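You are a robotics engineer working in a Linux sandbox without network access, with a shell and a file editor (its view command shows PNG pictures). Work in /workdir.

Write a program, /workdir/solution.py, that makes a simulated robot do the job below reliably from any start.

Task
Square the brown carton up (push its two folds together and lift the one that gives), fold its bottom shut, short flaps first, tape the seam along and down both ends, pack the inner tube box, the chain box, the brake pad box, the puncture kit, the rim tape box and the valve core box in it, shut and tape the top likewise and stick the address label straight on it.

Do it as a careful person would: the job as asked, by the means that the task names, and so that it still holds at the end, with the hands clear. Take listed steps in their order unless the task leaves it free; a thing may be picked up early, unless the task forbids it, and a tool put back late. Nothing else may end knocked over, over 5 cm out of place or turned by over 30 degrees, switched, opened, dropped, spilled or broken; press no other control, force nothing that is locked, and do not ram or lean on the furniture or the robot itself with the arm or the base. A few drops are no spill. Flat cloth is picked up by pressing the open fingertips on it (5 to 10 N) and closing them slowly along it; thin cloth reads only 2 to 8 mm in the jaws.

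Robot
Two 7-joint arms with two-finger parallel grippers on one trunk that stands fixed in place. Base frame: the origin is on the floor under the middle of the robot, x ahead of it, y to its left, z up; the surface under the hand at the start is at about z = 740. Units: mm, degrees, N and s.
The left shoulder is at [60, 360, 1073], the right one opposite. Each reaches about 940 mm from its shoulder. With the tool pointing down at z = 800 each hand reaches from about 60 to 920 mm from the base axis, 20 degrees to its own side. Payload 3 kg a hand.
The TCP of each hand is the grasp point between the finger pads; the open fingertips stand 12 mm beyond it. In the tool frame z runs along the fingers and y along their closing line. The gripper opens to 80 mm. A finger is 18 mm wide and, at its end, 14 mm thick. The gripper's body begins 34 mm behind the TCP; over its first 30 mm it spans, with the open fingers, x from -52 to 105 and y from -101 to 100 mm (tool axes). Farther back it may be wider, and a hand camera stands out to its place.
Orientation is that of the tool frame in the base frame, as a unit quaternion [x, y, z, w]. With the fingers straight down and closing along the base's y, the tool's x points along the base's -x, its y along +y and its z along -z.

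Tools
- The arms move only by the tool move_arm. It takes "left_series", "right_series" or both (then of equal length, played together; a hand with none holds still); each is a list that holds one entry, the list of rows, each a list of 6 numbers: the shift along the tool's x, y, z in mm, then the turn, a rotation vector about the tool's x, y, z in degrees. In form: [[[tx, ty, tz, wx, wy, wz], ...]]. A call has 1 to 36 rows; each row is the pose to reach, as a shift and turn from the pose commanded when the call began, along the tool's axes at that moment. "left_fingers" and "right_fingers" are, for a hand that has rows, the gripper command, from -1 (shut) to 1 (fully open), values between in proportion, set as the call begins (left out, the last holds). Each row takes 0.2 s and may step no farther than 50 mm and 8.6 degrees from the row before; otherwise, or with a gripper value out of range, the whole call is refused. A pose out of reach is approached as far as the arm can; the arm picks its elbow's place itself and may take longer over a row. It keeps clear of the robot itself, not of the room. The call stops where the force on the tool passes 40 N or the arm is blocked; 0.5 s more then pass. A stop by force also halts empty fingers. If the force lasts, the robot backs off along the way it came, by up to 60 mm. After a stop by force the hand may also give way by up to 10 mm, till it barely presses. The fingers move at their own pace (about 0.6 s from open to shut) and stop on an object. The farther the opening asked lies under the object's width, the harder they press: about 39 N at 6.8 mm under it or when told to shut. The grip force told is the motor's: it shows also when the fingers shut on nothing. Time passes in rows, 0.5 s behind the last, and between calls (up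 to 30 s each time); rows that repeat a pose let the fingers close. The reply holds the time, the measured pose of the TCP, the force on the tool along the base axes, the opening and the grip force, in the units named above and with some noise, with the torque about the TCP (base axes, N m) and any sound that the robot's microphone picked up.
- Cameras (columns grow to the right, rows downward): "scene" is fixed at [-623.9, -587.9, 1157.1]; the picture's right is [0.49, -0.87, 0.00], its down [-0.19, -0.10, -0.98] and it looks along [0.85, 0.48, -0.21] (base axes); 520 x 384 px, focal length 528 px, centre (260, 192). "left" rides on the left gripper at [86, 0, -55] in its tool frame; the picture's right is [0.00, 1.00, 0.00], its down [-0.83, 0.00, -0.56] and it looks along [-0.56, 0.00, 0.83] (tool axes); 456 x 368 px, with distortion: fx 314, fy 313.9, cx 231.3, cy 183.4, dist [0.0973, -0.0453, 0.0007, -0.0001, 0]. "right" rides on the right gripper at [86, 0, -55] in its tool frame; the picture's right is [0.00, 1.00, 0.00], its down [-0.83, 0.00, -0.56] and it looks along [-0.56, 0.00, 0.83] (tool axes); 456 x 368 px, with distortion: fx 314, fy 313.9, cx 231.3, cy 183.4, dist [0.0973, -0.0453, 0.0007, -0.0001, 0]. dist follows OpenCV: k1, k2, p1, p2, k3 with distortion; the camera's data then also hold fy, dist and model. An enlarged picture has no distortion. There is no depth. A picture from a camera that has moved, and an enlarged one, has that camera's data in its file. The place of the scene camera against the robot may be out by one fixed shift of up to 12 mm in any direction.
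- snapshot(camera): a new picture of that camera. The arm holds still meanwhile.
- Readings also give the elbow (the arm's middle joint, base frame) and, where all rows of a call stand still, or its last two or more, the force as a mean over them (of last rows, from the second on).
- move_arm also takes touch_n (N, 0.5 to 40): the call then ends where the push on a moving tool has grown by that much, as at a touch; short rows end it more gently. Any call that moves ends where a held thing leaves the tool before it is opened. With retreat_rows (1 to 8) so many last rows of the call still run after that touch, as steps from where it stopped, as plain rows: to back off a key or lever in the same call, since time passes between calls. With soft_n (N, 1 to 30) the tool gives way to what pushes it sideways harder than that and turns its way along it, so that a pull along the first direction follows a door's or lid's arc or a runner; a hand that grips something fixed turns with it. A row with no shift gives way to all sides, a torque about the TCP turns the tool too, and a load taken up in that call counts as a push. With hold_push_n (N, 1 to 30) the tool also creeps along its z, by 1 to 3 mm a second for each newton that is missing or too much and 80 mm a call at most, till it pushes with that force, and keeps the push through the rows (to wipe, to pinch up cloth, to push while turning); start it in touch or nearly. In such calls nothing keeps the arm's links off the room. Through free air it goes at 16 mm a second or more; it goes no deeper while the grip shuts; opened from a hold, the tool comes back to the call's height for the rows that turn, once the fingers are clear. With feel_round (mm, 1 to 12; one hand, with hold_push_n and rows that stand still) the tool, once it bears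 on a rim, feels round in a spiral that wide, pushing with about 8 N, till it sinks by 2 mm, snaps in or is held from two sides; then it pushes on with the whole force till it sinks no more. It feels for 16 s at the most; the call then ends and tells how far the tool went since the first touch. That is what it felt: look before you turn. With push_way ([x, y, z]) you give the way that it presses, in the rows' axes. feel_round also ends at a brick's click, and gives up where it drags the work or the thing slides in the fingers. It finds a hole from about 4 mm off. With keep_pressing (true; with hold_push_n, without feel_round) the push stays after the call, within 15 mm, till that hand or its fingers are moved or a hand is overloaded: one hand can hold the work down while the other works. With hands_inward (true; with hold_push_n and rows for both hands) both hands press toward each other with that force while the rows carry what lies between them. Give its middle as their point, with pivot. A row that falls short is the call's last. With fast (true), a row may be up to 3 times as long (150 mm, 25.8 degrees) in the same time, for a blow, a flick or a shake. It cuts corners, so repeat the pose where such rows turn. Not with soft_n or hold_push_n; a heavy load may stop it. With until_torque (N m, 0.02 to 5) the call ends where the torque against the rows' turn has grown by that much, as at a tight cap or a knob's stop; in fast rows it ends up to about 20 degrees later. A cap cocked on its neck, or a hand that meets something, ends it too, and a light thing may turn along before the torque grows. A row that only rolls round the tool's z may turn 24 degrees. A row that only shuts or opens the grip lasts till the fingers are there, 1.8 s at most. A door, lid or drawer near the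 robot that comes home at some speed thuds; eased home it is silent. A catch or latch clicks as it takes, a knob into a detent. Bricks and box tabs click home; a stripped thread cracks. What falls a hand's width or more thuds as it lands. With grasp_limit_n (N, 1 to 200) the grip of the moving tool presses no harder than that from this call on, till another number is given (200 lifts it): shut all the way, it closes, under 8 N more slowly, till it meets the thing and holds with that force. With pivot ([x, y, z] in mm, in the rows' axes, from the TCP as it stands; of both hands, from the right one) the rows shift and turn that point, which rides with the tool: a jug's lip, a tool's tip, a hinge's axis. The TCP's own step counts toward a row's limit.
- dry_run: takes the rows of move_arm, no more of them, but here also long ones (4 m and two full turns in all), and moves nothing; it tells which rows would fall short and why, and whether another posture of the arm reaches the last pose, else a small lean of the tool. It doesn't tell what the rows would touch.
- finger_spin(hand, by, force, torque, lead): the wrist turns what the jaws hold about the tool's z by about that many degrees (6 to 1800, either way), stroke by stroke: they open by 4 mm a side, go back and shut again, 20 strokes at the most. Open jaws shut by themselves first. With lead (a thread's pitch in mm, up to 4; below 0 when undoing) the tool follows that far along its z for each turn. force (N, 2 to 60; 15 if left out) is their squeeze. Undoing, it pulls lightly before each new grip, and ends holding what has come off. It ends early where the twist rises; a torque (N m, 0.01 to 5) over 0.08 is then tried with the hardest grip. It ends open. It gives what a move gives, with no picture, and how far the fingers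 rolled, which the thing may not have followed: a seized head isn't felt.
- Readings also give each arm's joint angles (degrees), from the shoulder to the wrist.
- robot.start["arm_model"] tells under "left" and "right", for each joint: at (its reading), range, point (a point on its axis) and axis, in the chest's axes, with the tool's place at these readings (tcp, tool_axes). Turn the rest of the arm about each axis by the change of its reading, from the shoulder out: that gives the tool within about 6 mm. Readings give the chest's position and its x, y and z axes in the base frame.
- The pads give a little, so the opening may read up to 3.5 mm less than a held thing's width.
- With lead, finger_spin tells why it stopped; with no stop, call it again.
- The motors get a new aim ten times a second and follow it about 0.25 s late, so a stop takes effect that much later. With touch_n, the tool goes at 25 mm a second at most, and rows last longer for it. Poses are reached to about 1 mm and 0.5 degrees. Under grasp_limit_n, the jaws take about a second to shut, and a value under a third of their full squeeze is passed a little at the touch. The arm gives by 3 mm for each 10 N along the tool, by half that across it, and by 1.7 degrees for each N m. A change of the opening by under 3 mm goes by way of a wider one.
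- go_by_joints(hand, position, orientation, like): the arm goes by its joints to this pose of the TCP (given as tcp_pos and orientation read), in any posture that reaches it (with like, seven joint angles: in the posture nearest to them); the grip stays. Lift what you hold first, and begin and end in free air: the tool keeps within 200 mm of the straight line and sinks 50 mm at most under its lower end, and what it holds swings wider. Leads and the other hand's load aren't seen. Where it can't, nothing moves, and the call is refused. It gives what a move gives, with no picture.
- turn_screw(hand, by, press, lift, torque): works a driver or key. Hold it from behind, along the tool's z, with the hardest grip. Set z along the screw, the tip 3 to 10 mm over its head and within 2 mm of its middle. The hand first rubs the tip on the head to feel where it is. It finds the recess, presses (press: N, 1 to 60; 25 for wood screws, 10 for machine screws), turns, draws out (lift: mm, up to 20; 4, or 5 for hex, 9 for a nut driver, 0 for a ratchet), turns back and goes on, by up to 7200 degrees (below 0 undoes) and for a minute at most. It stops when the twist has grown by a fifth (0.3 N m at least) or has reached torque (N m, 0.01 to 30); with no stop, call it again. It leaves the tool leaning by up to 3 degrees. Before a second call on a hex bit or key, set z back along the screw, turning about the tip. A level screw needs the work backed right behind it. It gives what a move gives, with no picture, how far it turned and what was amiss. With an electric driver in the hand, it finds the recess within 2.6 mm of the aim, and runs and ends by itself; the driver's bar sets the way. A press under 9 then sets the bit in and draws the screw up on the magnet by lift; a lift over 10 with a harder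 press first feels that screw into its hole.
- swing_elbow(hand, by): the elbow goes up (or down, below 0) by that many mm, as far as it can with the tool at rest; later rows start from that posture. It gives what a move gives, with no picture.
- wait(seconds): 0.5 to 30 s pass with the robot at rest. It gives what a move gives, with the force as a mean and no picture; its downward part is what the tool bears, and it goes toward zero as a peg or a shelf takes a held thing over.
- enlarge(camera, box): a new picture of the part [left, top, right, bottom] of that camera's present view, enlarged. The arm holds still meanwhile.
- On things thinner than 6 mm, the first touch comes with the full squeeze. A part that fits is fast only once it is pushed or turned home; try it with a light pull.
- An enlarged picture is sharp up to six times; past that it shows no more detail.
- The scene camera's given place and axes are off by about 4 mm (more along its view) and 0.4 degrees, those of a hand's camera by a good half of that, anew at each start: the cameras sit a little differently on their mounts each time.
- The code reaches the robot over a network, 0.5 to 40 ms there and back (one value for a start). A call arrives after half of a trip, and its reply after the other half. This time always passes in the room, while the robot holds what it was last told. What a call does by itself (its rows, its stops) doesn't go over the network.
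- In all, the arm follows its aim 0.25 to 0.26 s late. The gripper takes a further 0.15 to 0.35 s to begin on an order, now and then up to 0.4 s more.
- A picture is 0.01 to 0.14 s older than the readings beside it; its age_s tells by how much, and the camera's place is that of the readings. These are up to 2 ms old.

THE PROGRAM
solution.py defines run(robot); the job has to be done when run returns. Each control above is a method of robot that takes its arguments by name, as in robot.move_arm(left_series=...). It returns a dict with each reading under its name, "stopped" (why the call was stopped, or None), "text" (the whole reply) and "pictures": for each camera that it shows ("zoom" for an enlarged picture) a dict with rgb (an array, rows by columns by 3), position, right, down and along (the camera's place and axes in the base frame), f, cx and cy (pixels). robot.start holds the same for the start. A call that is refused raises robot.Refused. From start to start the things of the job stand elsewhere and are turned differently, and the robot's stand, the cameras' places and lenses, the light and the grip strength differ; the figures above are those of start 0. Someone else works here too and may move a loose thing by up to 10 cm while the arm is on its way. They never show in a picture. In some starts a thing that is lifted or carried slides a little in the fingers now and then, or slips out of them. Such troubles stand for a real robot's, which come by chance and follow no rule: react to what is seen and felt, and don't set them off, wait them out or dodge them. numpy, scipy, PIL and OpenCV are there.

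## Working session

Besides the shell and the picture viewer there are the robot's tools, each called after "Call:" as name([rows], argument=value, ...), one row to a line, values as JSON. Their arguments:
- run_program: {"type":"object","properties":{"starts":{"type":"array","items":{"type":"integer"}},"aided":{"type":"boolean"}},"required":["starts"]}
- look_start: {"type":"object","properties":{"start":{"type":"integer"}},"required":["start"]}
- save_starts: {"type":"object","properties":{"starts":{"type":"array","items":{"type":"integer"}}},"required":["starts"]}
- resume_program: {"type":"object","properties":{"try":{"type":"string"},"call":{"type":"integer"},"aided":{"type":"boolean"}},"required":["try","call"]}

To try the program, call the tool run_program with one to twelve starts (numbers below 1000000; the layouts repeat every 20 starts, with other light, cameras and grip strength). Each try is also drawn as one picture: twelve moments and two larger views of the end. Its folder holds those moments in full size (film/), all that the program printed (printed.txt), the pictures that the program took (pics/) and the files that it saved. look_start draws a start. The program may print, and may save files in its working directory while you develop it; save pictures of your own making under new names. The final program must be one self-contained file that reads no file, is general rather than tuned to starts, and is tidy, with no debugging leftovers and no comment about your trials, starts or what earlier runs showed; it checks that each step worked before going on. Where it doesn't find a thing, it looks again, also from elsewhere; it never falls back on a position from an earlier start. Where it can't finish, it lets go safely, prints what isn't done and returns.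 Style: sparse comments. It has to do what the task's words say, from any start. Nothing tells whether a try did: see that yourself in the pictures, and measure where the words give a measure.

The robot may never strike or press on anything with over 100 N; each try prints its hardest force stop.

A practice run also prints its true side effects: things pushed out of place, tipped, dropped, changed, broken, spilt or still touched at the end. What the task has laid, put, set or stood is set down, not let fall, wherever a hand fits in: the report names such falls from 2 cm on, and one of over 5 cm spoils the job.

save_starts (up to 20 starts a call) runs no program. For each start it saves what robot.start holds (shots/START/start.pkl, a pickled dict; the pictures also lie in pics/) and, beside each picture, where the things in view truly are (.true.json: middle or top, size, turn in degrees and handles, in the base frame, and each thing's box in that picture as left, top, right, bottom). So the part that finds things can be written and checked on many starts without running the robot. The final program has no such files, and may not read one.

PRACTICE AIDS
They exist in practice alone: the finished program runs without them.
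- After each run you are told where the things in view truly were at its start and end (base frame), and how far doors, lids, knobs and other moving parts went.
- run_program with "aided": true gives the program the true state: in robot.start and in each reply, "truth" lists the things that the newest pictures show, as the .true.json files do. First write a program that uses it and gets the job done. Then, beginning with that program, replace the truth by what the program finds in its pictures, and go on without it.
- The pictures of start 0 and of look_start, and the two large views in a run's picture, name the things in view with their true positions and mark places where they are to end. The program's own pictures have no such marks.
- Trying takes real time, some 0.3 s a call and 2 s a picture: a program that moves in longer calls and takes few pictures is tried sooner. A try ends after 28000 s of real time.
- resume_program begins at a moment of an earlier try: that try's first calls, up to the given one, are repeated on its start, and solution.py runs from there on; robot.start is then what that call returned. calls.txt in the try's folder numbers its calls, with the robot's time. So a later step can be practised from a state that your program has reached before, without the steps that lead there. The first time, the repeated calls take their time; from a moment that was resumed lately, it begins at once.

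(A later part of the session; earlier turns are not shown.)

View /workdir/tmp/m.png

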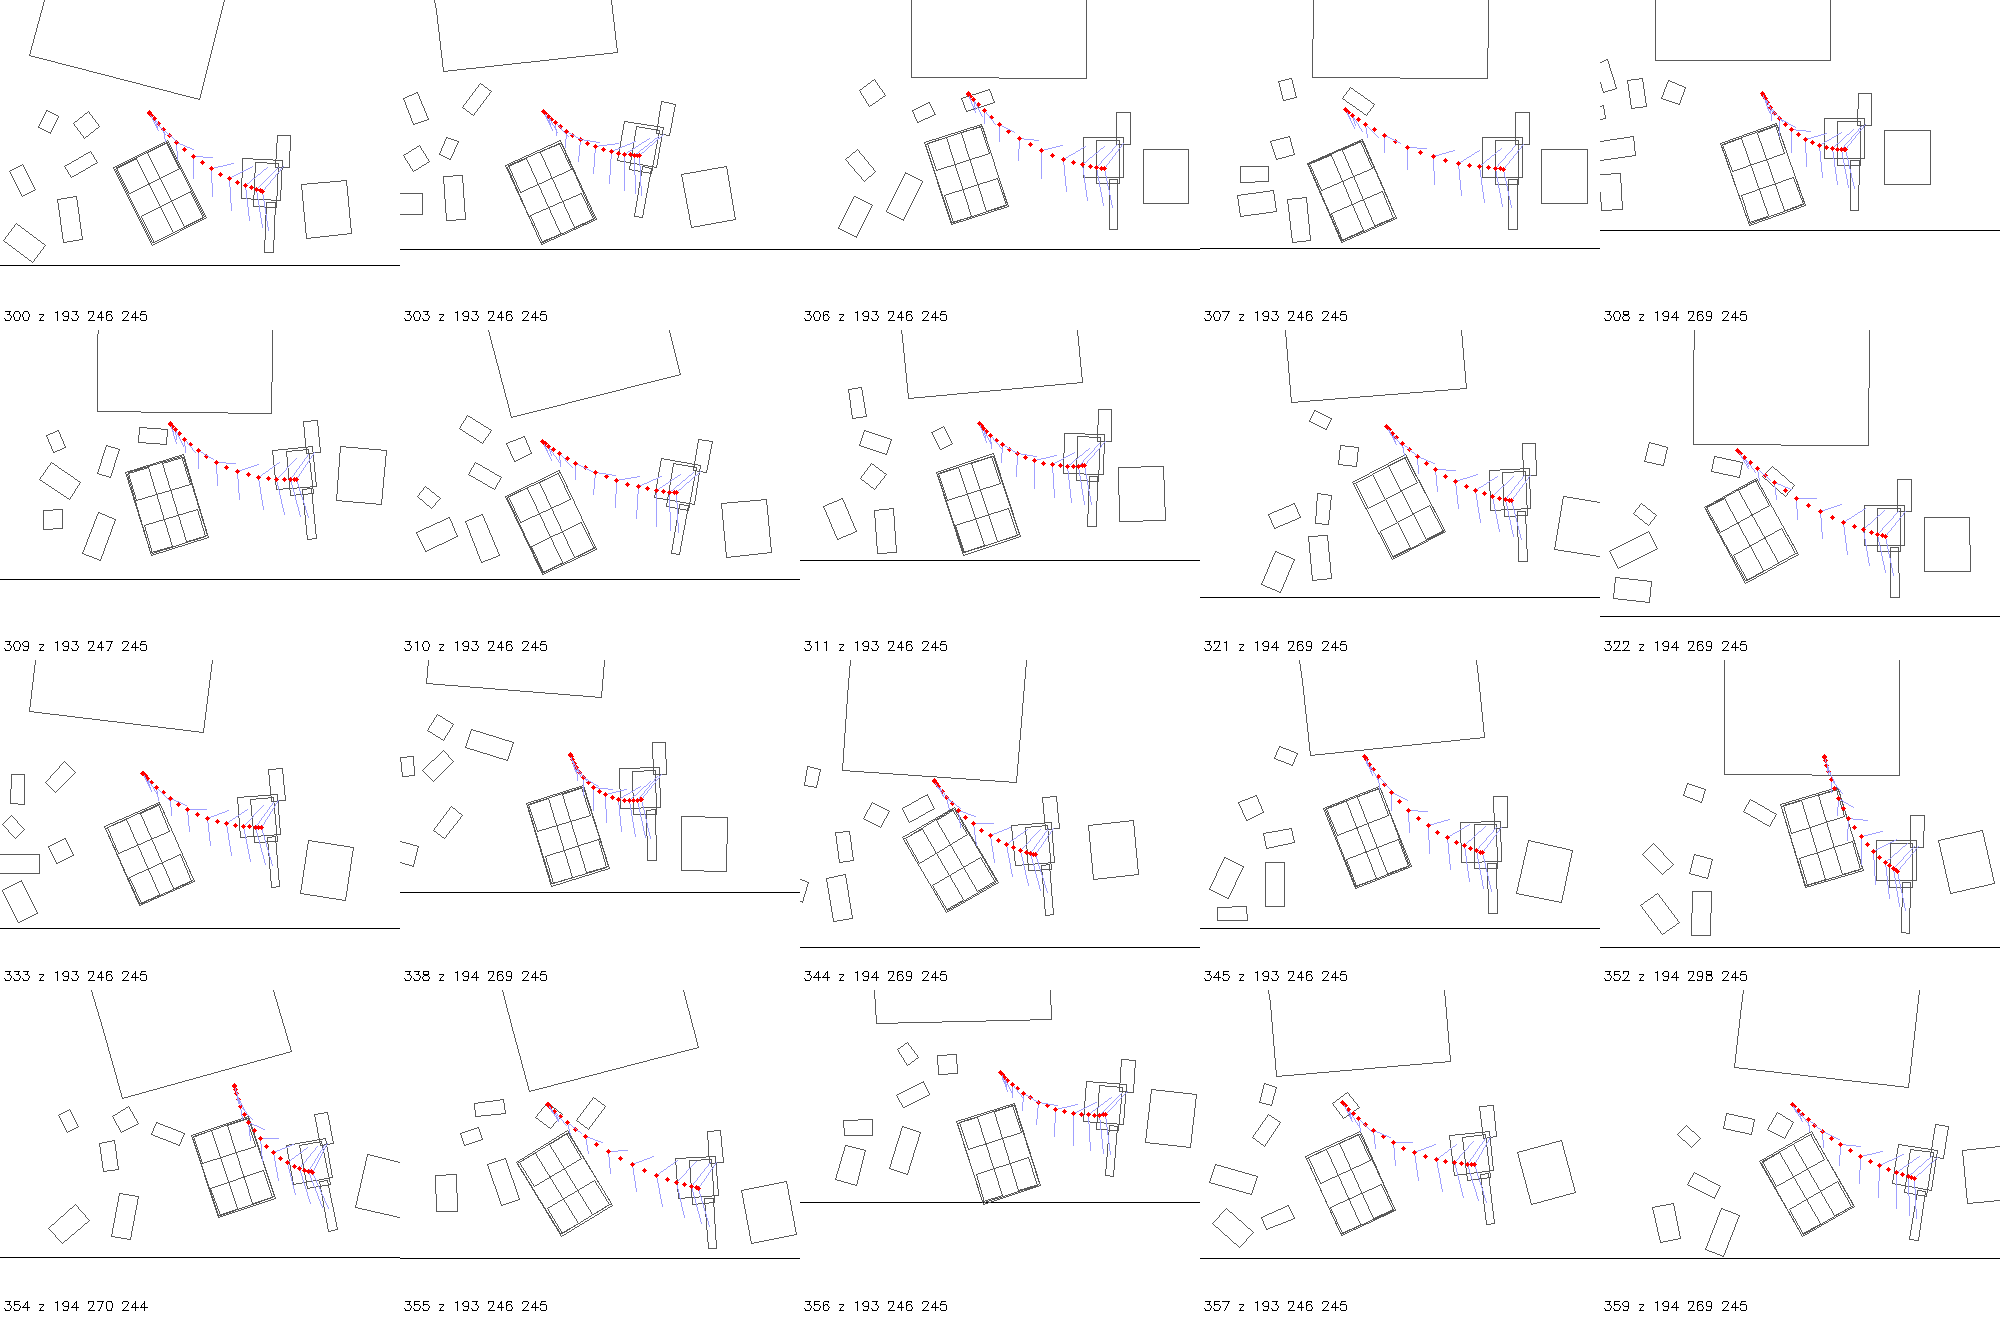

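Call:
run_program(starts=[400,403,404,406,407,408,409,410,411,412,414,418])

```text
start 400: the program ran to its end; ended at 768 s after 440 calls; force stops 0; side effects: none; picture: runs/092_start400/film.png
truly, at the start (base frame, mm): brown carton middle [389.0, 147.0, 742.0], turned -82.0 degrees; inner tube box middle [421.0, 313.0, 761.0], turned 8.0 degrees; brown carton inside top [345.0, 141.0, 818.0], turned -82.0 degrees; chain box middle [358.0, 434.0, 754.0], turned 53.0 degrees; brake pad box middle [566.0, 285.0, 755.0], turned 120.0 degrees; puncture kit middle [524.0, 440.0, 751.0], turned -152.0 degrees; rim tape box middle [671.0, 271.0, 752.0], turned 128.0 degrees; valve core box middle [679.0, 371.0, 752.0], turned 153.0 degrees; address label middle [441.0, -360.0, 815.0], turned -85.0 degrees; brown carton back wall middle [411.0, -1.0, 751.0], turned to 178.0 degrees (shut 90.0, open 0.0); brown carton back top flap middle [499.0, 12.0, 751.0], turned to 0.0 degrees (shut 90.0, open 0.0); brown carton back bottom flap middle [323.0, -14.0, 751.0], turned to 0.0 degrees (shut 90.0, open 0.0); brown carton left wall middle [384.0, 182.0, 748.0], turned to 2.0 degrees (shut 90.0, open 0.0); brown carton front top flap middle [477.0, 160.0, 742.0], turned to 0.0 degrees (shut 90.0, open 0.0); brown carton front bottom flap middle [302.0, 135.0, 742.0], turned to 0.0 degrees (shut 90.0, open 0.0); brown carton left top flap middle [468.0, 195.0, 748.0], turned to 0.0 degrees (shut 90.0, open 0.0)
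truly, at the end (base frame, mm): brown carton middle [515.0, 105.0, 792.0], turned -164.0 degrees; address label middle [501.0, 142.0, 845.0], turned -73.0 degrees; brown carton back top flap middle [478.0, 214.0, 843.0], turned to 90.2 degrees (shut 90.0, open 0.0); brown carton front top flap middle [504.0, 141.0, 843.0], turned to 90.2 degrees (shut 90.0, open 0.0); brown carton left top flap middle [562.0, 197.0, 839.0], turned to 89.9 degrees (shut 90.0, open 0.0); brown carton right top flap middle [420.0, 159.0, 839.0], turned to 89.9 degrees (shut 90.0, open 0.0); brown carton back wall middle [467.0, 251.0, 792.0], turned to 92.1 degrees (shut 90.0, open 0.0); brown carton right wall middle [383.0, 147.0, 792.0], turned to 87.9 degrees (shut 90.0, open 0.0); brown carton left wall middle [599.0, 209.0, 792.0], turned to 87.9 degrees (shut 90.0, open 0.0); red tape gun middle [490.0, -200.0, 769.0], turned -3.0 degrees; sprocket spacer middle [603.0, 555.0, 755.0], turned -90.0 degrees
truly, parts that move: brown carton back wall turns from 90 (shut) to 0 (open) degrees: 178 at the start, 45.5 to 178 on the way, 92.1 at the end; brown carton back top flap turns from 90 (shut) to 0 (open) degrees: 0 at the start, -118.1 to 90.3 on the way, 90.2 at the end; brown carton back bottom flap turns from 90 (shut) to 0 (open) degrees: 0 at the start, 0 to 90.1 on the way, 90 at the end; brown carton left wall turns from 90 (shut) to 0 (open) degrees: 2 at the start, 2 to 134.5 on the way, 87.9 at the end; brown carton front top flap turns from 90 (shut) to 0 (open) degrees: 0 at the start, -120.2 to 90.3 on the way, 90.2 at the end; brown carton front bottom flap turns from 90 (shut) to 0 (open) degrees: 0 at the start, 0 to 90.3 on the way, 90 at the end; brown carton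 left top flap turns from 90 (shut) to 0 (open) degrees: 0 at the start, -129 to 140.8 on the way, 89.9 at the end; brown carton left bottom flap turns from 90 (shut) to 0 (open) degrees: 0 at the start, 0 to 163.6 on the way, 89.7 at the end

start 403: the program ran to its end; ended at 767 s after 445 calls; force stops 0; side effects: none; picture: runs/092_start403/film.png
truly, at the start (base frame, mm): inner tube box middle [482.0, 362.0, 761.0], turned 3.0 degrees; brown carton inside top [432.0, 196.0, 818.0], turned -87.0 degrees; chain box middle [464.0, 495.0, 754.0], turned 89.0 degrees; brake pad box middle [741.0, 302.0, 755.0], turned -36.0 degrees; puncture kit middle [718.0, 463.0, 751.0], turned 20.0 degrees; rim tape box middle [586.0, 461.0, 752.0], turned 33.0 degrees; valve core box middle [612.0, 376.0, 752.0], turned 157.0 degrees; address label middle [470.0, -314.0, 815.0], turned -80.0 degrees; brown carton back wall middle [484.0, 48.0, 751.0], turned to 178.0 degrees (shut 90.0, open 0.0); brown carton back bottom flap middle [395.0, 44.0, 751.0], turned to 0.0 degrees (shut 90.0, open 0.0); brown carton back top flap middle [573.0, 52.0, 751.0], turned to 0.0 degrees (shut 90.0, open 0.0); brown carton front bottom flap middle [388.0, 193.0, 742.0], turned to 0.0 degrees (shut 90.0, open 0.0); brown carton front top flap middle [565.0, 202.0, 742.0], turned to 0.0 degrees (shut 90.0, open 0.0); brown carton left wall middle [475.0, 233.0, 748.0], turned to 2.0 degrees (shut 90.0, open 0.0); brown carton left bottom flap middle [390.0, 229.0, 748.0], turned to 0.0 degrees (shut 90.0, open 0.0); brown carton left top flap middle [560.0, 237.0, 748.0], turned to 0.0 degrees (shut 90.0, open 0.0)
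truly, at the end (base frame, mm): brown carton middle [518.0, 104.0, 792.0], turned -163.0 degrees; address label middle [505.0, 140.0, 845.0], turned -73.0 degrees; brown carton back top flap middle [482.0, 214.0, 843.0], turned to 90.2 degrees (shut 90.0, open 0.0); brown carton front top flap middle [507.0, 141.0, 843.0], turned to 90.2 degrees (shut 90.0, open 0.0); brown carton left top flap middle [565.0, 197.0, 839.0], turned to 89.9 degrees (shut 90.0, open 0.0); brown carton right top flap middle [423.0, 157.0, 839.0], turned to 89.9 degrees (shut 90.0, open 0.0); brown carton back wall middle [471.0, 250.0, 792.0], turned to 91.5 degrees (shut 90.0, open 0.0); brown carton left wall middle [601.0, 209.0, 792.0], turned to 88.5 degrees (shut 90.0, open 0.0); brown carton right wall middle [387.0, 145.0, 792.0], turned to 88.5 degrees (shut 90.0, open 0.0); red tape gun middle [587.0, -131.0, 769.0], turned -9.0 degrees
truly, parts that move: brown carton back wall turns from 90 (shut) to 0 (open) degrees: 178 at the start, 46.2 to 178 on the way, 91.5 at the end; brown carton back bottom flap turns from 90 (shut) to 0 (open) degrees: 0 at the start, 0 to 90.3 on the way, 90 at the end; brown carton back top flap turns from 90 (shut) to 0 (open) degrees: 0 at the start, -118.6 to 90.3 on the way, 90.2 at the end; brown carton front bottom flap turns from 90 (shut) to 0 (open) degrees: 0 at the start, 0 to 90.3 on the way, 90 at the end; brown carton front top flap turns from 90 (shut) to 0 (open) degrees: 0 at the start, -116.3 to 90.5 on the way, 90.2 at the end; brown carton left wall turns from 90 (shut) to 0 (open) degrees: 2 at the start, 2 to 133.8 on the way, 88.5 at the end; brown carton left bottom flap turns from 90 (shut) to 0 (open) degrees: 0 at the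 start, 0 to 162.1 on the way, 89.7 at the end; brown carton left top flap turns from 90 (shut) to 0 (open) degrees: 0 at the start, -124.1 to 128.2 on the way, 89.9 at the end

start 404: the program ran to its end; ended at 763 s after 438 calls; force stops 0; side effects: none; picture: runs/092_start404/film.png
truly, at the start (base frame, mm): brown carton middle [404.0, 204.0, 742.0], turned -82.0 degrees; inner tube box middle [377.0, 395.0, 761.0], turned 9.0 degrees; brown carton inside top [360.0, 198.0, 818.0], turned -82.0 degrees; chain box middle [406.0, 530.0, 754.0], turned -107.0 degrees; brake pad box middle [512.0, 382.0, 755.0], turned 7.0 degrees; puncture kit middle [612.0, 189.0, 751.0], turned 119.0 degrees; rim tape box middle [594.0, 298.0, 752.0], turned -118.0 degrees; valve core box middle [692.0, 466.0, 752.0], turned -10.0 degrees; address label middle [488.0, -325.0, 815.0], turned -84.0 degrees; brown carton back top flap middle [512.0, 67.0, 751.0], turned to 0.0 degrees (shut 90.0, open 0.0); brown carton back wall middle [424.0, 55.0, 751.0], turned to 178.0 degrees (shut 90.0, open 0.0); brown carton back bottom flap middle [336.0, 44.0, 751.0], turned to 0.0 degrees (shut 90.0, open 0.0); red tape gun middle [483.0, -126.0, 769.0], turned 5.0 degrees; sprocket spacer middle [553.0, 605.0, 755.0], turned -90.0 degrees; brown carton front top flap middle [492.0, 216.0, 742.0], turned to 0.0 degrees (shut 90.0, open 0.0); brown carton left top flap middle [484.0, 250.0, 748.0], turned to 0.0 degrees (shut 90.0, open 0.0)
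truly, at the end (base frame, mm): brown carton middle [515.0, 105.0, 792.0], turned -162.0 degrees; address label middle [510.0, 148.0, 845.0], turned -73.0 degrees; brown carton front top flap middle [503.0, 141.0, 843.0], turned to 90.2 degrees (shut 90.0, open 0.0); brown carton back top flap middle [478.0, 215.0, 843.0], turned to 90.2 degrees (shut 90.0, open 0.0); brown carton right top flap middle [421.0, 155.0, 839.0], turned to 89.9 degrees (shut 90.0, open 0.0); brown carton left top flap middle [561.0, 201.0, 839.0], turned to 89.9 degrees (shut 90.0, open 0.0); brown carton back wall middle [467.0, 251.0, 792.0], turned to 90.4 degrees (shut 90.0, open 0.0); brown carton left wall middle [597.0, 213.0, 792.0], turned to 89.6 degrees (shut 90.0, open 0.0); brown carton right wall middle [385.0, 143.0, 792.0], turned to 89.6 degrees (shut 90.0, open 0.0); red tape gun middle [481.0, -122.0, 769.0], turned 3.0 degrees; leaflet middle [787.0, 151.0, 873.0], turned -94.0 degrees; sprocket spacer middle [553.0, 605.0, 755.0], turned -90.0 degrees
truly, parts that move: brown carton back top flap turns from 90 (shut) to 0 (open) degrees: 0 at the start, -120.1 to 90.3 on the way, 90.2 at the end; brown carton back wall turns from 90 (shut) to 0 (open) degrees: 178 at the start, 45.7 to 178 on the way, 90.4 at the end; brown carton back bottom flap turns from 90 (shut) to 0 (open) degrees: 0 at the start, 0 to 90.3 on the way, 90 at the end; brown carton front top flap turns from 90 (shut) to 0 (open) degrees: 0 at the start, -114.6 to 90.5 on the way, 90.2 at the end; brown carton left top flap turns from 90 (shut) to 0 (open) degrees: 0 at the start, -129.2 to 122.1 on the way, 89.9 at the end; brown carton left wall turns from 90 (shut) to 0 (open) degrees: 2 at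 the start, 2 to 134.3 on the way, 89.6 at the end; brown carton left bottom flap turns from 90 (shut) to 0 (open) degrees: 0 at the start, 0 to 167.1 on the way, 89.7 at the end; brown carton front bottom flap turns from 90 (shut) to 0 (open) degrees: 0 at the start, 0 to 90.3 on the way, 90 at the end

start 406: the program ran to its end; ended at 780 s after 441 calls; force stops 0; side effects: none; picture: runs/092_start406/film.png
truly, at the start (base frame, mm): brown carton middle [523.0, 50.0, 742.0], turned -90.0 degrees; inner tube box middle [485.0, 224.0, 761.0], turned -27.0 degrees; brown carton inside top [478.0, 50.0, 818.0], turned -90.0 degrees; chain box middle [431.0, 352.0, 754.0], turned 154.0 degrees; brake pad box middle [736.0, 32.0, 755.0], turned -70.0 degrees; puncture kit middle [566.0, 339.0, 751.0], turned -139.0 degrees; rim tape box middle [756.0, 309.0, 752.0], turned 124.0 degrees; valve core box middle [705.0, 174.0, 752.0], turned -65.0 degrees; address label middle [523.0, -460.0, 815.0], turned -90.0 degrees; brown carton back wall middle [523.0, -100.0, 751.0], turned to 178.0 degrees (shut 90.0, open 0.0); brown carton back bottom flap middle [434.0, -100.0, 751.0], turned to 0.0 degrees (shut 90.0, open 0.0); brown carton right bottom flap middle [438.0, -135.0, 744.0], turned to -0.0 degrees (shut 90.0, open 0.0); brown carton right wall middle [523.0, -135.0, 744.0], turned to 2.0 degrees (shut 90.0, open 0.0); brown carton back top flap middle [612.0, -100.0, 751.0], turned to 0.0 degrees (shut 90.0, open 0.0); brown carton front bottom flap middle [434.0, 50.0, 742.0], turned to 0.0 degrees (shut 90.0, open 0.0); brown carton left bottom flap middle [438.0, 85.0, 748.0], turned to 0.0 degrees (shut 90.0, open 0.0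)
truly, at the end (base frame, mm): brown carton middle [541.0, 20.0, 792.0], turned -162.0 degrees; address label middle [532.0, 66.0, 845.0], turned -70.0 degrees; brown carton back top flap middle [505.0, 130.0, 843.0], turned to 90.2 degrees (shut 90.0, open 0.0); brown carton front top flap middle [529.0, 57.0, 843.0], turned to 90.2 degrees (shut 90.0, open 0.0); brown carton left top flap middle [587.0, 116.0, 839.0], turned to 89.9 degrees (shut 90.0, open 0.0); brown carton right top flap middle [447.0, 71.0, 839.0], turned to 89.9 degrees (shut 90.0, open 0.0); brown carton back wall middle [493.0, 166.0, 792.0], turned to 90.2 degrees (shut 90.0, open 0.0); brown carton left wall middle [624.0, 128.0, 792.0], turned to 89.8 degrees (shut 90.0, open 0.0); brown carton right wall middle [411.0, 59.0, 792.0], turned to 89.8 degrees (shut 90.0, open 0.0); red tape gun middle [559.0, -319.0, 769.0], turned 1.0 degrees; sprocket spacer middle [653.0, 455.0, 755.0], turned -90.0 degrees
truly, parts that move: brown carton back wall turns from 90 (shut) to 0 (open) degrees: 178 at the start, 45.3 to 178 on the way, 90.2 at the end; brown carton back bottom flap turns from 90 (shut) to 0 (open) degrees: 0 at the start, 0 to 90.3 on the way, 90 at the end; brown carton right bottom flap turns from 90 (shut) to 0 (open) degrees: -0 at the start, -0 to 162 on the way, 89.7 at the end; brown carton right wall turns from 90 (shut) to 0 (open) degrees: 2 at the start, 2 to 134.7 on the way, 89.8 at the end; brown carton back top flap turns from 90 (shut) to 0 (open) degrees: 0 at the start, -117.9 to 90.3 on the way, 90.2 at the end; brown carton front bottom flap turns from 90 (shut) to 0 (open) degrees: 0 at the start, 0 to 90.3 on the way, 90 at the end; brown carton left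 bottom flap turns from 90 (shut) to 0 (open) degrees: 0 at the start, 0 to 162.3 on the way, 89.7 at the end; brown carton right top flap turns from 90 (shut) to 0 (open) degrees: -0 at the start, -121.3 to 132.1 on the way, 89.9 at the end

start 407: the program ran to its end; ended at 793 s after 442 calls; force stops 0; side effects: none; picture: runs/092_start407/film.png
truly, at the start (base frame, mm): brown carton middle [523.0, 50.0, 742.0], turned -90.0 degrees; inner tube box middle [421.0, 241.0, 761.0], turned -175.0 degrees; brown carton inside top [478.0, 50.0, 818.0], turned -90.0 degrees; chain box middle [464.0, 352.0, 754.0], turned -82.0 degrees; brake pad box middle [733.0, 84.0, 755.0], turned -125.0 degrees; puncture kit middle [541.0, 359.0, 751.0], turned 92.0 degrees; rim tape box middle [610.0, 285.0, 752.0], turned 105.0 degrees; valve core box middle [765.0, 272.0, 752.0], turned 12.0 degrees; address label middle [523.0, -460.0, 815.0], turned -90.0 degrees; brown carton back top flap middle [612.0, -100.0, 751.0], turned to 0.0 degrees (shut 90.0, open 0.0); brown carton back wall middle [523.0, -100.0, 751.0], turned to 178.0 degrees (shut 90.0, open 0.0); brown carton left bottom flap middle [438.0, 85.0, 748.0], turned to 0.0 degrees (shut 90.0, open 0.0); brown carton back bottom flap middle [434.0, -100.0, 751.0], turned to 0.0 degrees (shut 90.0, open 0.0); red tape gun middle [552.0, -305.0, 769.0], turned 0.0 degrees; brown carton left wall middle [523.0, 85.0, 748.0], turned to 2.0 degrees (shut 90.0, open 0.0); brown carton front top flap middle [612.0, 50.0, 742.0], turned to 0.0 degrees (shut 90.0, open 0.0)
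truly, at the end (base frame, mm): brown carton middle [518.0, 18.0, 792.0], turned -163.0 degrees; address label middle [505.0, 62.0, 845.0], turned -73.0 degrees; brown carton front top flap middle [506.0, 55.0, 843.0], turned to 90.2 degrees (shut 90.0, open 0.0); brown carton back top flap middle [480.0, 127.0, 843.0], turned to 90.1 degrees (shut 90.0, open 0.0); brown carton right top flap middle [423.0, 70.0, 839.0], turned to 89.9 degrees (shut 90.0, open 0.0); brown carton left top flap middle [564.0, 112.0, 839.0], turned to 89.9 degrees (shut 90.0, open 0.0); brown carton back wall middle [469.0, 164.0, 792.0], turned to 91.3 degrees (shut 90.0, open 0.0); brown carton right wall middle [387.0, 58.0, 792.0], turned to 88.7 degrees (shut 90.0, open 0.0); brown carton left wall middle [600.0, 125.0, 792.0], turned to 88.7 degrees (shut 90.0, open 0.0); red tape gun middle [555.0, -317.0, 769.0], turned -6.0 degrees; sprocket spacer middle [653.0, 455.0, 755.0], turned -90.0 degrees
truly, parts that move: brown carton back top flap turns from 90 (shut) to 0 (open) degrees: 0 at the start, -116.2 to 90.3 on the way, 90.1 at the end; brown carton back wall turns from 90 (shut) to 0 (open) degrees: 178 at the start, 45.7 to 178 on the way, 91.3 at the end; brown carton left bottom flap turns from 90 (shut) to 0 (open) degrees: 0 at the start, 0 to 166.8 on the way, 89.7 at the end; brown carton back bottom flap turns from 90 (shut) to 0 (open) degrees: 0 at the start, 0 to 90.3 on the way, 90 at the end; brown carton left wall turns from 90 (shut) to 0 (open) degrees: 2 at the start, 2 to 134.3 on the way, 88.7 at the end; brown carton front top flap turns from 90 (shut) to 0 (open) degrees: 0 at the start, -117.3 to 90.5 on the way, 90.2 at the end; brown carton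 right bottom flap turns from 90 (shut) to 0 (open) degrees: -0 at the start, -0 to 164.1 on the way, 89.7 at the end; brown carton right wall turns from 90 (shut) to 0 (open) degrees: 2 at the start, 2 to 91.1 on the way, 88.7 at the end

start 408: the program ran to its end; ended at 757 s after 431 calls; force stops 0; side effects: none; picture: runs/092_start408/film.png
truly, at the start (base frame, mm): brown carton middle [573.0, 200.0, 742.0], turned -90.0 degrees; inner tube box middle [611.0, 465.0, 761.0], turned 97.0 degrees; brown carton inside top [528.0, 200.0, 818.0], turned -90.0 degrees; chain box middle [498.0, 470.0, 754.0], turned 3.0 degrees; brake pad box middle [804.0, 486.0, 755.0], turned -163.0 degrees; puncture kit middle [757.0, 402.0, 751.0], turned -172.0 degrees; rim tape box middle [759.0, 306.0, 752.0], turned 70.0 degrees; valve core box middle [705.0, 512.0, 752.0], turned 98.0 degrees; address label middle [573.0, -310.0, 815.0], turned -90.0 degrees; brown carton back wall middle [573.0, 50.0, 751.0], turned to 178.0 degrees (shut 90.0, open 0.0); brown carton right wall middle [573.0, 15.0, 744.0], turned to 2.0 degrees (shut 90.0, open 0.0); brown carton back top flap middle [662.0, 50.0, 751.0], turned to 0.0 degrees (shut 90.0, open 0.0); red tape gun middle [602.0, -155.0, 769.0], turned 0.0 degrees; brown carton right bottom flap middle [488.0, 15.0, 744.0], turned to -0.0 degrees (shut 90.0, open 0.0); brown carton back bottom flap middle [484.0, 50.0, 751.0], turned to 0.0 degrees (shut 90.0, open 0.0); brown carton front top flap middle [662.0, 200.0, 742.0], turned to 0.0 degrees (shut 90.0, open 0.0)
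truly, at the end (base frame, mm): brown carton middle [542.0, 59.0, 792.0], turned -162.0 degrees; address label middle [531.0, 101.0, 845.0], turned -69.0 degrees; brown carton back top flap middle [507.0, 169.0, 843.0], turned to 90.2 degrees (shut 90.0, open 0.0); brown carton front top flap middle [530.0, 95.0, 843.0], turned to 90.2 degrees (shut 90.0, open 0.0); brown carton left top flap middle [589.0, 154.0, 839.0], turned to 89.9 degrees (shut 90.0, open 0.0); brown carton right top flap middle [448.0, 110.0, 839.0], turned to 89.9 degrees (shut 90.0, open 0.0); brown carton back wall middle [495.0, 205.0, 792.0], turned to 90.1 degrees (shut 90.0, open 0.0); brown carton left wall middle [625.0, 166.0, 792.0], turned to 89.9 degrees (shut 90.0, open 0.0); brown carton right wall middle [412.0, 98.0, 792.0], turned to 89.9 degrees (shut 90.0, open 0.0); red tape gun middle [603.0, -167.0, 769.0], turned -2.0 degrees; label feeder middle [599.0, -310.0, 777.0], turned -90.0 degrees
truly, parts that move: brown carton back wall turns from 90 (shut) to 0 (open) degrees: 178 at the start, 45.9 to 178 on the way, 90.1 at the end; brown carton right wall turns from 90 (shut) to 0 (open) degrees: 2 at the start, 2 to 134.1 on the way, 89.9 at the end; brown carton back top flap turns from 90 (shut) to 0 (open) degrees: 0 at the start, -122.8 to 90.3 on the way, 90.2 at the end; brown carton right bottom flap turns from 90 (shut) to 0 (open) degrees: -0 at the start, -0 to 163.2 on the way, 89.7 at the end; brown carton back bottom flap turns from 90 (shut) to 0 (open) degrees: 0 at the start, 0 to 90.3 on the way, 90 at the end; brown carton front top flap turns from 90 (shut) to 0 (open) degrees: 0 at the start, -116.4 to 90.4 on the way, 90.2 at the end; brown carton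 left bottom flap turns from 90 (shut) to 0 (open) degrees: 0 at the start, 0 to 165 on the way, 89.7 at the end; brown carton front bottom flap turns from 90 (shut) to 0 (open) degrees: 0 at the start, 0 to 90.3 on the way, 90 at the end

start 409: the program ran to its end; ended at 758 s after 438 calls; force stops 0; side effects: none; picture: runs/092_start409/film.png
truly, at the start (base frame, mm): brown carton middle [548.0, 39.0, 742.0], turned -89.0 degrees; inner tube box middle [458.0, 243.0, 761.0], turned 160.0 degrees; brown carton inside top [503.0, 38.0, 818.0], turned -89.0 degrees; chain box middle [603.0, 344.0, 754.0], turned 57.0 degrees; brake pad box middle [655.0, 219.0, 755.0], turned -19.0 degrees; puncture kit middle [722.0, 103.0, 751.0], turned 87.0 degrees; rim tape box middle [502.0, 363.0, 752.0], turned 92.0 degrees; valve core box middle [706.0, 355.0, 752.0], turned 22.0 degrees; address label middle [607.0, -446.0, 815.0], turned -95.0 degrees; brown carton back wall middle [551.0, -111.0, 751.0], turned to 178.0 degrees (shut 90.0, open 0.0); brown carton right wall middle [552.0, -146.0, 744.0], turned to 2.0 degrees (shut 90.0, open 0.0); brown carton back bottom flap middle [462.0, -113.0, 751.0], turned to 0.0 degrees (shut 90.0, open 0.0); brown carton right bottom flap middle [467.0, -148.0, 744.0], turned to -0.0 degrees (shut 90.0, open 0.0); brown carton back top flap middle [640.0, -109.0, 751.0], turned to 0.0 degrees (shut 90.0, open 0.0); red tape gun middle [606.0, -285.0, 769.0], turned 6.0 degrees; brown carton front bottom flap middle [459.0, 37.0, 742.0], turned to 0.0 degrees (shut 90.0, open 0.0)
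truly, at the end (base frame, mm): brown carton middle [582.0, -1.0, 792.0], turned -162.0 degrees; address label middle [577.0, 47.0, 845.0], turned -72.0 degrees; brown carton front top flap middle [570.0, 35.0, 843.0], turned to 90.2 degrees (shut 90.0, open 0.0); brown carton back top flap middle [545.0, 108.0, 843.0], turned to 90.1 degrees (shut 90.0, open 0.0); brown carton left top flap middle [628.0, 94.0, 839.0], turned to 89.9 degrees (shut 90.0, open 0.0); brown carton right top flap middle [488.0, 49.0, 839.0], turned to 89.9 degrees (shut 90.0, open 0.0); brown carton back wall middle [534.0, 145.0, 792.0], turned to 90.2 degrees (shut 90.0, open 0.0); brown carton left wall middle [664.0, 106.0, 792.0], turned to 89.8 degrees (shut 90.0, open 0.0); brown carton right wall middle [451.0, 37.0, 792.0], turned to 89.8 degrees (shut 90.0, open 0.0); red tape gun middle [608.0, -301.0, 769.0], turned 1.0 degrees; sprocket spacer middle [653.0, 455.0, 755.0], turned -90.0 degrees; leaflet middle [875.0, 20.0, 873.0], turned -90.0 degrees; sprocket spacer middle [728.0, 455.0, 755.0], turned -90.0 degrees
truly, parts that move: brown carton back wall turns from 90 (shut) to 0 (open) degrees: 178 at the start, 45.4 to 178 on the way, 90.2 at the end; brown carton right wall turns from 90 (shut) to 0 (open) degrees: 2 at the start, 2 to 134.6 on the way, 89.8 at the end; brown carton back bottom flap turns from 90 (shut) to 0 (open) degrees: 0 at the start, 0 to 90.2 on the way, 90 at the end; brown carton right bottom flap turns from 90 (shut) to 0 (open) degrees: -0 at the start, -0 to 162.1 on the way, 89.7 at the end; brown carton back top flap turns from 90 (shut) to 0 (open) degrees: 0 at the start, -117.8 to 90.3 on the way, 90.1 at the end; brown carton front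 bottom flap turns from 90 (shut) to 0 (open) degrees: 0 at the start, 0 to 90.3 on the way, 90 at the end; brown carton left wall turns from 90 (shut) to 0 (open) degrees: 2 at the start, 2 to 134.6 on the way, 89.8 at the end; brown carton left bottom flap turns from 90 (shut) to 0 (open) degrees: 0 at the start, 0 to 162.9 on the way, 89.7 at the end

start 410: the program ran to its end; ended at 852 s after 489 calls; force stops 0; side effects: none; picture: runs/092_start410/film.png
truly, at the start (base frame, mm): brown carton middle [517.0, 92.0, 742.0], turned -87.0 degrees; inner tube box middle [454.0, 287.0, 761.0], turned 22.0 degrees; brown carton inside top [473.0, 89.0, 818.0], turned -87.0 degrees; chain box middle [464.0, 405.0, 754.0], turned 116.0 degrees; brake pad box middle [618.0, 280.0, 755.0], turned -121.0 degrees; puncture kit middle [743.0, 306.0, 751.0], turned 57.0 degrees; rim tape box middle [691.0, 190.0, 752.0], turned -67.0 degrees; valve core box middle [562.0, 428.0, 752.0], turned 51.0 degrees; address label middle [471.0, -412.0, 815.0], turned -84.0 degrees; brown carton back top flap middle [614.0, -53.0, 751.0], turned to 0.0 degrees (shut 90.0, open 0.0); brown carton back wall middle [526.0, -58.0, 751.0], turned to 178.0 degrees (shut 90.0, open 0.0); sprocket spacer middle [653.0, 505.0, 755.0], turned -90.0 degrees; brown carton back bottom flap middle [437.0, -63.0, 751.0], turned to 0.0 degrees (shut 90.0, open 0.0); brown carton front top flap middle [606.0, 97.0, 742.0], turned to 0.0 degrees (shut 90.0, open 0.0); red tape gun middle [570.0, -232.0, 769.0], turned -10.0 degrees; brown carton right bottom flap middle [443.0, -98.0, 744.0], turned to -0.0 degrees (shut 90.0, open 0.0)
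truly, at the end (base frame, mm): brown carton middle [541.0, 62.0, 792.0], turned -163.0 degrees; address label middle [540.0, 107.0, 845.0], turned -74.0 degrees; brown carton front top flap middle [530.0, 99.0, 843.0], turned to 90.2 degrees (shut 90.0, open 0.0); brown carton back top flap middle [506.0, 172.0, 843.0], turned to 90.2 degrees (shut 90.0, open 0.0); brown carton left top flap middle [589.0, 156.0, 839.0], turned to 89.9 degrees (shut 90.0, open 0.0); brown carton right top flap middle [447.0, 115.0, 839.0], turned to 89.9 degrees (shut 90.0, open 0.0); brown carton back wall middle [495.0, 209.0, 792.0], turned to 91.0 degrees (shut 90.0, open 0.0); brown carton left wall middle [625.0, 168.0, 792.0], turned to 89.0 degrees (shut 90.0, open 0.0); brown carton right wall middle [411.0, 104.0, 792.0], turned to 89.0 degrees (shut 90.0, open 0.0); red tape gun middle [568.0, -243.0, 769.0], turned -10.0 degrees; sprocket spacer middle [653.0, 505.0, 755.0], turned -90.0 degrees
truly, parts that move: brown carton back top flap turns from 90 (shut) to 0 (open) degrees: 0 at the start, -121.9 to 90.3 on the way, 90.2 at the end; brown carton back wall turns from 90 (shut) to 0 (open) degrees: 178 at the start, 45 to 178 on the way, 91 at the end; brown carton back bottom flap turns from 90 (shut) to 0 (open) degrees: 0 at the start, 0 to 90.2 on the way, 90 at the end; brown carton front top flap turns from 90 (shut) to 0 (open) degrees: 0 at the start, -113.5 to 90.3 on the way, 90.2 at the end; brown carton right bottom flap turns from 90 (shut) to 0 (open) degrees: -0 at the start, -0 to 165.6 on the way, 89.7 at the end; brown carton left bottom flap turns from 90 (shut) to 0 (open) degrees: 0 at the start, 0 to 161.4 on the way, 89.7 at the end; brown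 carton left top flap turns from 90 (shut) to 0 (open) degrees: 0 at the start, -123.6 to 136.2 on the way, 89.9 at the end; brown carton left wall turns from 90 (shut) to 0 (open) degrees: 2 at the start, 2 to 135 on the way, 89 at the end
square the carton: the squared carton is not to be seen

start 411: the program ran to its end; ended at 785 s after 438 calls; force stops 0; side effects: none; picture: runs/092_start411/film.png
truly, at the start (base frame, mm): brown carton middle [532.0, 92.0, 742.0], turned -84.0 degrees; inner tube box middle [473.0, 282.0, 761.0], turned -176.0 degrees; brown carton inside top [488.0, 88.0, 818.0], turned -84.0 degrees; chain box middle [505.0, 400.0, 754.0], turned -157.0 degrees; brake pad box middle [812.0, 355.0, 755.0], turned 7.0 degrees; puncture kit middle [708.0, 306.0, 751.0], turned 72.0 degrees; rim tape box middle [617.0, 313.0, 752.0], turned 52.0 degrees; valve core box middle [719.0, 132.0, 752.0], turned 26.0 degrees; address label middle [559.0, -399.0, 815.0], turned -88.0 degrees; brown carton back wall middle [547.0, -57.0, 751.0], turned to 178.0 degrees (shut 90.0, open 0.0); brown carton back bottom flap middle [458.0, -66.0, 751.0], turned to 0.0 degrees (shut 90.0, open 0.0); brown carton back top flap middle [635.0, -49.0, 751.0], turned to 0.0 degrees (shut 90.0, open 0.0); red tape gun middle [640.0, -254.0, 769.0], turned -1.0 degrees; brown carton front bottom flap middle [444.0, 83.0, 742.0], turned to 0.0 degrees (shut 90.0, open 0.0); brown carton left wall middle [529.0, 127.0, 748.0], turned to 2.0 degrees (shut 90.0, open 0.0); brown carton front top flap middle [621.0, 100.0, 742.0], turned to 0.0 degrees (shut 90.0, open 0.0)
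truly, at the end (base frame, mm): brown carton middle [563.0, 14.0, 792.0], turned -164.0 degrees; address label middle [562.0, 57.0, 845.0], turned -74.0 degrees; brown carton front top flap middle [553.0, 50.0, 843.0], turned to 90.2 degrees (shut 90.0, open 0.0); brown carton back top flap middle [528.0, 124.0, 843.0], turned to 90.2 degrees (shut 90.0, open 0.0); brown carton left top flap middle [611.0, 106.0, 839.0], turned to 89.9 degrees (shut 90.0, open 0.0); brown carton right top flap middle [469.0, 67.0, 839.0], turned to 89.9 degrees (shut 90.0, open 0.0); brown carton back wall middle [518.0, 160.0, 792.0], turned to 91.5 degrees (shut 90.0, open 0.0); brown carton left wall middle [648.0, 118.0, 792.0], turned to 88.5 degrees (shut 90.0, open 0.0); brown carton right wall middle [433.0, 56.0, 792.0], turned to 88.5 degrees (shut 90.0, open 0.0); red tape gun middle [638.0, -265.0, 769.0], turned -4.0 degrees
truly, parts that move: brown carton back wall turns from 90 (shut) to 0 (open) degrees: 178 at the start, 45.8 to 178 on the way, 91.5 at the end; brown carton back bottom flap turns from 90 (shut) to 0 (open) degrees: 0 at the start, 0 to 90.2 on the way, 90 at the end; brown carton back top flap turns from 90 (shut) to 0 (open) degrees: 0 at the start, -119.2 to 90.3 on the way, 90.2 at the end; brown carton front bottom flap turns from 90 (shut) to 0 (open) degrees: 0 at the start, 0 to 90.3 on the way, 90 at the end; brown carton left wall turns from 90 (shut) to 0 (open) degrees: 2 at the start, 2 to 134.2 on the way, 88.5 at the end; brown carton front top flap turns from 90 (shut) to 0 (open) degrees: 0 at the start, -116.2 to 90.3 on the way, 90.2 at the end; brown carton left bottom flap turns from 90 (shut) to 0 (open) degrees: 0 at the start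, 0 to 163 on the way, 89.7 at the end; brown carton right bottom flap turns from 90 (shut) to 0 (open) degrees: -0 at the start, -0 to 163.5 on the way, 89.7 at the end

start 412: the program ran to its end; ended at 811 s after 454 calls; force stops 0; side effects: none; picture: runs/092_start412/film.png
truly, at the start (base frame, mm): inner tube box middle [337.0, 233.0, 761.0], turned -1.0 degrees; brown carton inside top [346.0, 24.0, 818.0], turned -76.0 degrees; chain box middle [337.0, 345.0, 754.0], turned 37.0 degrees; brake pad box middle [599.0, 81.0, 755.0], turned -121.0 degrees; puncture kit middle [481.0, 350.0, 751.0], turned -135.0 degrees; rim tape box middle [460.0, 236.0, 752.0], turned -105.0 degrees; valve core box middle [653.0, 254.0, 752.0], turned 71.0 degrees; address label middle [454.0, -465.0, 815.0], turned -77.0 degrees; leaflet middle [788.0, -58.0, 873.0], turned -91.0 degrees; sprocket spacer middle [553.0, 455.0, 755.0], turned -90.0 degrees; sprocket spacer middle [628.0, 455.0, 755.0], turned -90.0 degrees; sprocket spacer middle [703.0, 455.0, 755.0], turned -90.0 degrees; brown carton back top flap middle [511.0, -90.0, 751.0], turned to 0.0 degrees (shut 90.0, open 0.0); spacer rest middle [628.0, 498.0, 747.0], turned -90.0 degrees; twelve-tooth sprocket middle [563.0, 540.0, 756.0], turned -90.0 degrees; red tape gun middle [435.0, -288.0, 769.0], turned -1.0 degrees
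truly, at the end (base frame, mm): brown carton middle [512.0, -6.0, 792.0], turned -163.0 degrees; address label middle [512.0, 36.0, 845.0], turned -75.0 degrees; brown carton front top flap middle [501.0, 31.0, 843.0], turned to 90.2 degrees (shut 90.0, open 0.0); brown carton back top flap middle [478.0, 105.0, 843.0], turned to 90.2 degrees (shut 90.0, open 0.0); brown carton right top flap middle [419.0, 47.0, 839.0], turned to 89.9 degrees (shut 90.0, open 0.0); brown carton left top flap middle [560.0, 89.0, 839.0], turned to 89.9 degrees (shut 90.0, open 0.0); brown carton back wall middle [467.0, 141.0, 792.0], turned to 90.3 degrees (shut 90.0, open 0.0); brown carton right wall middle [383.0, 35.0, 792.0], turned to 89.7 degrees (shut 90.0, open 0.0); brown carton left wall middle [597.0, 100.0, 792.0], turned to 89.7 degrees (shut 90.0, open 0.0); red tape gun middle [440.0, -289.0, 769.0], turned -1.0 degrees; leaflet middle [788.0, -58.0, 873.0], turned -91.0 degrees; sprocket spacer middle [553.0, 455.0, 755.0], turned -90.0 degrees; sprocket spacer middle [628.0, 455.0, 755.0], turned -90.0 degrees
truly, parts that move: brown carton back top flap turns from 90 (shut) to 0 (open) degrees: 0 at the start, -117.4 to 90.3 on the way, 90.2 at the end; brown carton right bottom flap turns from 90 (shut) to 0 (open) degrees: -0 at the start, -0 to 163.7 on the way, 89.7 at the end; brown carton back bottom flap turns from 90 (shut) to 0 (open) degrees: 0 at the start, 0 to 90.1 on the way, 90 at the end; brown carton back wall turns from 90 (shut) to 0 (open) degrees: 178 at the start, 45.2 to 178 on the way, 90.3 at the end; brown carton right top flap turns from 90 (shut) to 0 (open) degrees: -0 at the start, -123.8 to 134.4 on the way, 89.9 at the end; brown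 carton front top flap turns from 90 (shut) to 0 (open) degrees: 0 at the start, -116.9 to 90.5 on the way, 90.2 at the end; brown carton left top flap turns from 90 (shut) to 0 (open) degrees: 0 at the start, -124.9 to 132.3 on the way, 89.9 at the end; brown carton left wall turns from 90 (shut) to 0 (open) degrees: 2 at the start, 2 to 134.8 on the way, 89.7 at the end

start 414: the program ran to its end; ended at 815 s after 467 calls; force stops 0; side effects: none; picture: runs/092_start414/film.png
truly, at the start (base frame, mm): inner tube box middle [407.0, 175.0, 761.0], turned -11.0 degrees; brown carton inside top [381.0, -29.0, 818.0], turned -77.0 degrees; chain box middle [387.0, 321.0, 754.0], turned 130.0 degrees; brake pad box middle [624.0, 62.0, 755.0], turned 67.0 degrees; puncture kit middle [565.0, 217.0, 751.0], turned -171.0 degrees; rim tape box middle [662.0, 174.0, 752.0], turned 118.0 degrees; valve core box middle [661.0, 323.0, 752.0], turned -150.0 degrees; address label middle [473.0, -501.0, 815.0], turned -103.0 degrees; red tape gun middle [518.0, -326.0, 769.0], turned 10.0 degrees; brown carton back top flap middle [544.0, -145.0, 751.0], turned to 0.0 degrees (shut 90.0, open 0.0); sprocket spacer middle [603.0, 405.0, 755.0], turned -90.0 degrees; sprocket spacer middle [678.0, 405.0, 755.0], turned -90.0 degrees; brown carton right wall middle [466.0, -199.0, 744.0], turned to 2.0 degrees (shut 90.0, open 0.0); brown carton back wall middle [458.0, -165.0, 751.0], turned to 178.0 degrees (shut 90.0, open 0.0); sprocket spacer middle [753.0, 405.0, 755.0], turned -90.0 degrees; spacer rest middle [678.0, 448.0, 747.0], turned -90.0 degrees
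truly, at the end (base frame, mm): brown carton middle [515.0, -29.0, 792.0], turned -162.0 degrees; address label middle [505.0, 12.0, 845.0], turned -72.0 degrees; brown carton back top flap middle [478.0, 80.0, 843.0], turned to 90.1 degrees (shut 90.0, open 0.0); brown carton front top flap middle [503.0, 7.0, 843.0], turned to 90.1 degrees (shut 90.0, open 0.0); brown carton left top flap middle [561.0, 66.0, 839.0], turned to 89.8 degrees (shut 90.0, open 0.0); brown carton right top flap middle [420.0, 22.0, 839.0], turned to 89.8 degrees (shut 90.0, open 0.0); brown carton back wall middle [466.0, 117.0, 792.0], turned to 90.9 degrees (shut 90.0, open 0.0); brown carton right wall middle [384.0, 10.0, 792.0], turned to 89.1 degrees (shut 90.0, open 0.0); brown carton left wall middle [597.0, 78.0, 792.0], turned to 89.1 degrees (shut 90.0, open 0.0); red tape gun middle [510.0, -345.0, 769.0], turned -1.0 degrees; sprocket spacer middle [603.0, 405.0, 755.0], turned -90.0 degrees; sprocket spacer middle [678.0, 405.0, 755.0], turned -90.0 degrees
truly, parts that move: brown carton back top flap turns from 90 (shut) to 0 (open) degrees: 0 at the start, -118.3 to 90.3 on the way, 90.1 at the end; brown carton right wall turns from 90 (shut) to 0 (open) degrees: 2 at the start, 2 to 134 on the way, 89.1 at the end; brown carton back wall turns from 90 (shut) to 0 (open) degrees: 178 at the start, 46 to 178 on the way, 90.9 at the end; brown carton right bottom flap turns from 90 (shut) to 0 (open) degrees: -0 at the start, -0 to 163 on the way, 89.7 at the end; brown carton back bottom flap turns from 90 (shut) to 0 (open) degrees: 0 at the start, 0 to 90 on the way, 90 at the end; brown carton left top flap turns from 90 (shut) to 0 (open) degrees: 0 at the start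, -127.2 to 137.5 on the way, 89.8 at the end; brown carton front top flap turns from 90 (shut) to 0 (open) degrees: 0 at the start, -116.7 to 90.5 on the way, 90.1 at the end; brown carton left wall turns from 90 (shut) to 0 (open) degrees: 2 at the start, 2 to 134 on the way, 89.1 at the end

start 418: the program ran to its end; ended at 771 s after 441 calls; force stops 0; side effects: none; picture: runs/092_start418/film.png
truly, at the start (base frame, mm): brown carton middle [606.0, 203.0, 742.0], turned -79.0 degrees; inner tube box middle [784.0, 270.0, 761.0], turned -107.0 degrees; brown carton inside top [562.0, 195.0, 818.0], turned -79.0 degrees; chain box middle [499.0, 507.0, 754.0], turned -104.0 degrees; brake pad box middle [577.0, 379.0, 755.0], turned 142.0 degrees; puncture kit middle [727.0, 404.0, 751.0], turned -47.0 degrees; rim tape box middle [829.0, 399.0, 752.0], turned -122.0 degrees; valve core box middle [726.0, 484.0, 752.0], turned -177.0 degrees; address label middle [505.0, -300.0, 815.0], turned -91.0 degrees; brown carton back bottom flap middle [547.0, 39.0, 751.0], turned to 0.0 degrees (shut 90.0, open 0.0); brown carton back wall middle [634.0, 56.0, 751.0], turned to 178.0 degrees (shut 90.0, open 0.0); red tape gun middle [632.0, -141.0, 769.0], turned 1.0 degrees; brown carton back top flap middle [722.0, 73.0, 751.0], turned to 0.0 degrees (shut 90.0, open 0.0); brown carton left bottom flap middle [516.0, 221.0, 748.0], turned to 0.0 degrees (shut 90.0, open 0.0); brown carton front bottom flap middle [519.0, 186.0, 742.0], turned to 0.0 degrees (shut 90.0, open 0.0); brown carton left wall middle [599.0, 237.0, 748.0], turned to 2.0 degrees (shut 90.0, open 0.0)
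truly, at the end (base frame, mm): brown carton middle [543.0, 65.0, 792.0], turned -163.0 degrees; address label middle [535.0, 112.0, 845.0], turned -71.0 degrees; brown carton front top flap middle [531.0, 102.0, 843.0], turned to 90.2 degrees (shut 90.0, open 0.0); brown carton back top flap middle [506.0, 175.0, 843.0], turned to 90.1 degrees (shut 90.0, open 0.0); brown carton right top flap middle [448.0, 118.0, 839.0], turned to 89.9 degrees (shut 90.0, open 0.0); brown carton left top flap middle [589.0, 159.0, 839.0], turned to 89.9 degrees (shut 90.0, open 0.0); brown carton back wall middle [495.0, 211.0, 792.0], turned to 91.3 degrees (shut 90.0, open 0.0); brown carton right wall middle [412.0, 106.0, 792.0], turned to 88.7 degrees (shut 90.0, open 0.0); brown carton left wall middle [626.0, 171.0, 792.0], turned to 88.7 degrees (shut 90.0, open 0.0); red tape gun middle [640.0, -149.0, 769.0], turned 4.0 degrees; label feeder middle [531.0, -300.0, 777.0], turned -91.0 degrees
truly, parts that move: brown carton back bottom flap turns from 90 (shut) to 0 (open) degrees: 0 at the start, 0 to 90.3 on the way, 90 at the end; brown carton back wall turns from 90 (shut) to 0 (open) degrees: 178 at the start, 46.5 to 178 on the way, 91.3 at the end; brown carton back top flap turns from 90 (shut) to 0 (open) degrees: 0 at the start, -116.6 to 90.3 on the way, 90.1 at the end; brown carton left bottom flap turns from 90 (shut) to 0 (open) degrees: 0 at the start, 0 to 162.4 on the way, 89.7 at the end; brown carton front bottom flap turns from 90 (shut) to 0 (open) degrees: 0 at the start, 0 to 90.3 on the way, 90 at the end; brown carton left wall turns from 90 (shut) to 0 (open) degrees: 2 at the start, 2 to 133.5 on the way, 88.7 at the end; brown carton left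 top flap turns from 90 (shut) to 0 (open) degrees: 0 at the start, -121.3 to 132.5 on the way, 89.9 at the end; brown carton front top flap turns from 90 (shut) to 0 (open) degrees: 0 at the start, -115.9 to 90.5 on the way, 90.2 at the end
```

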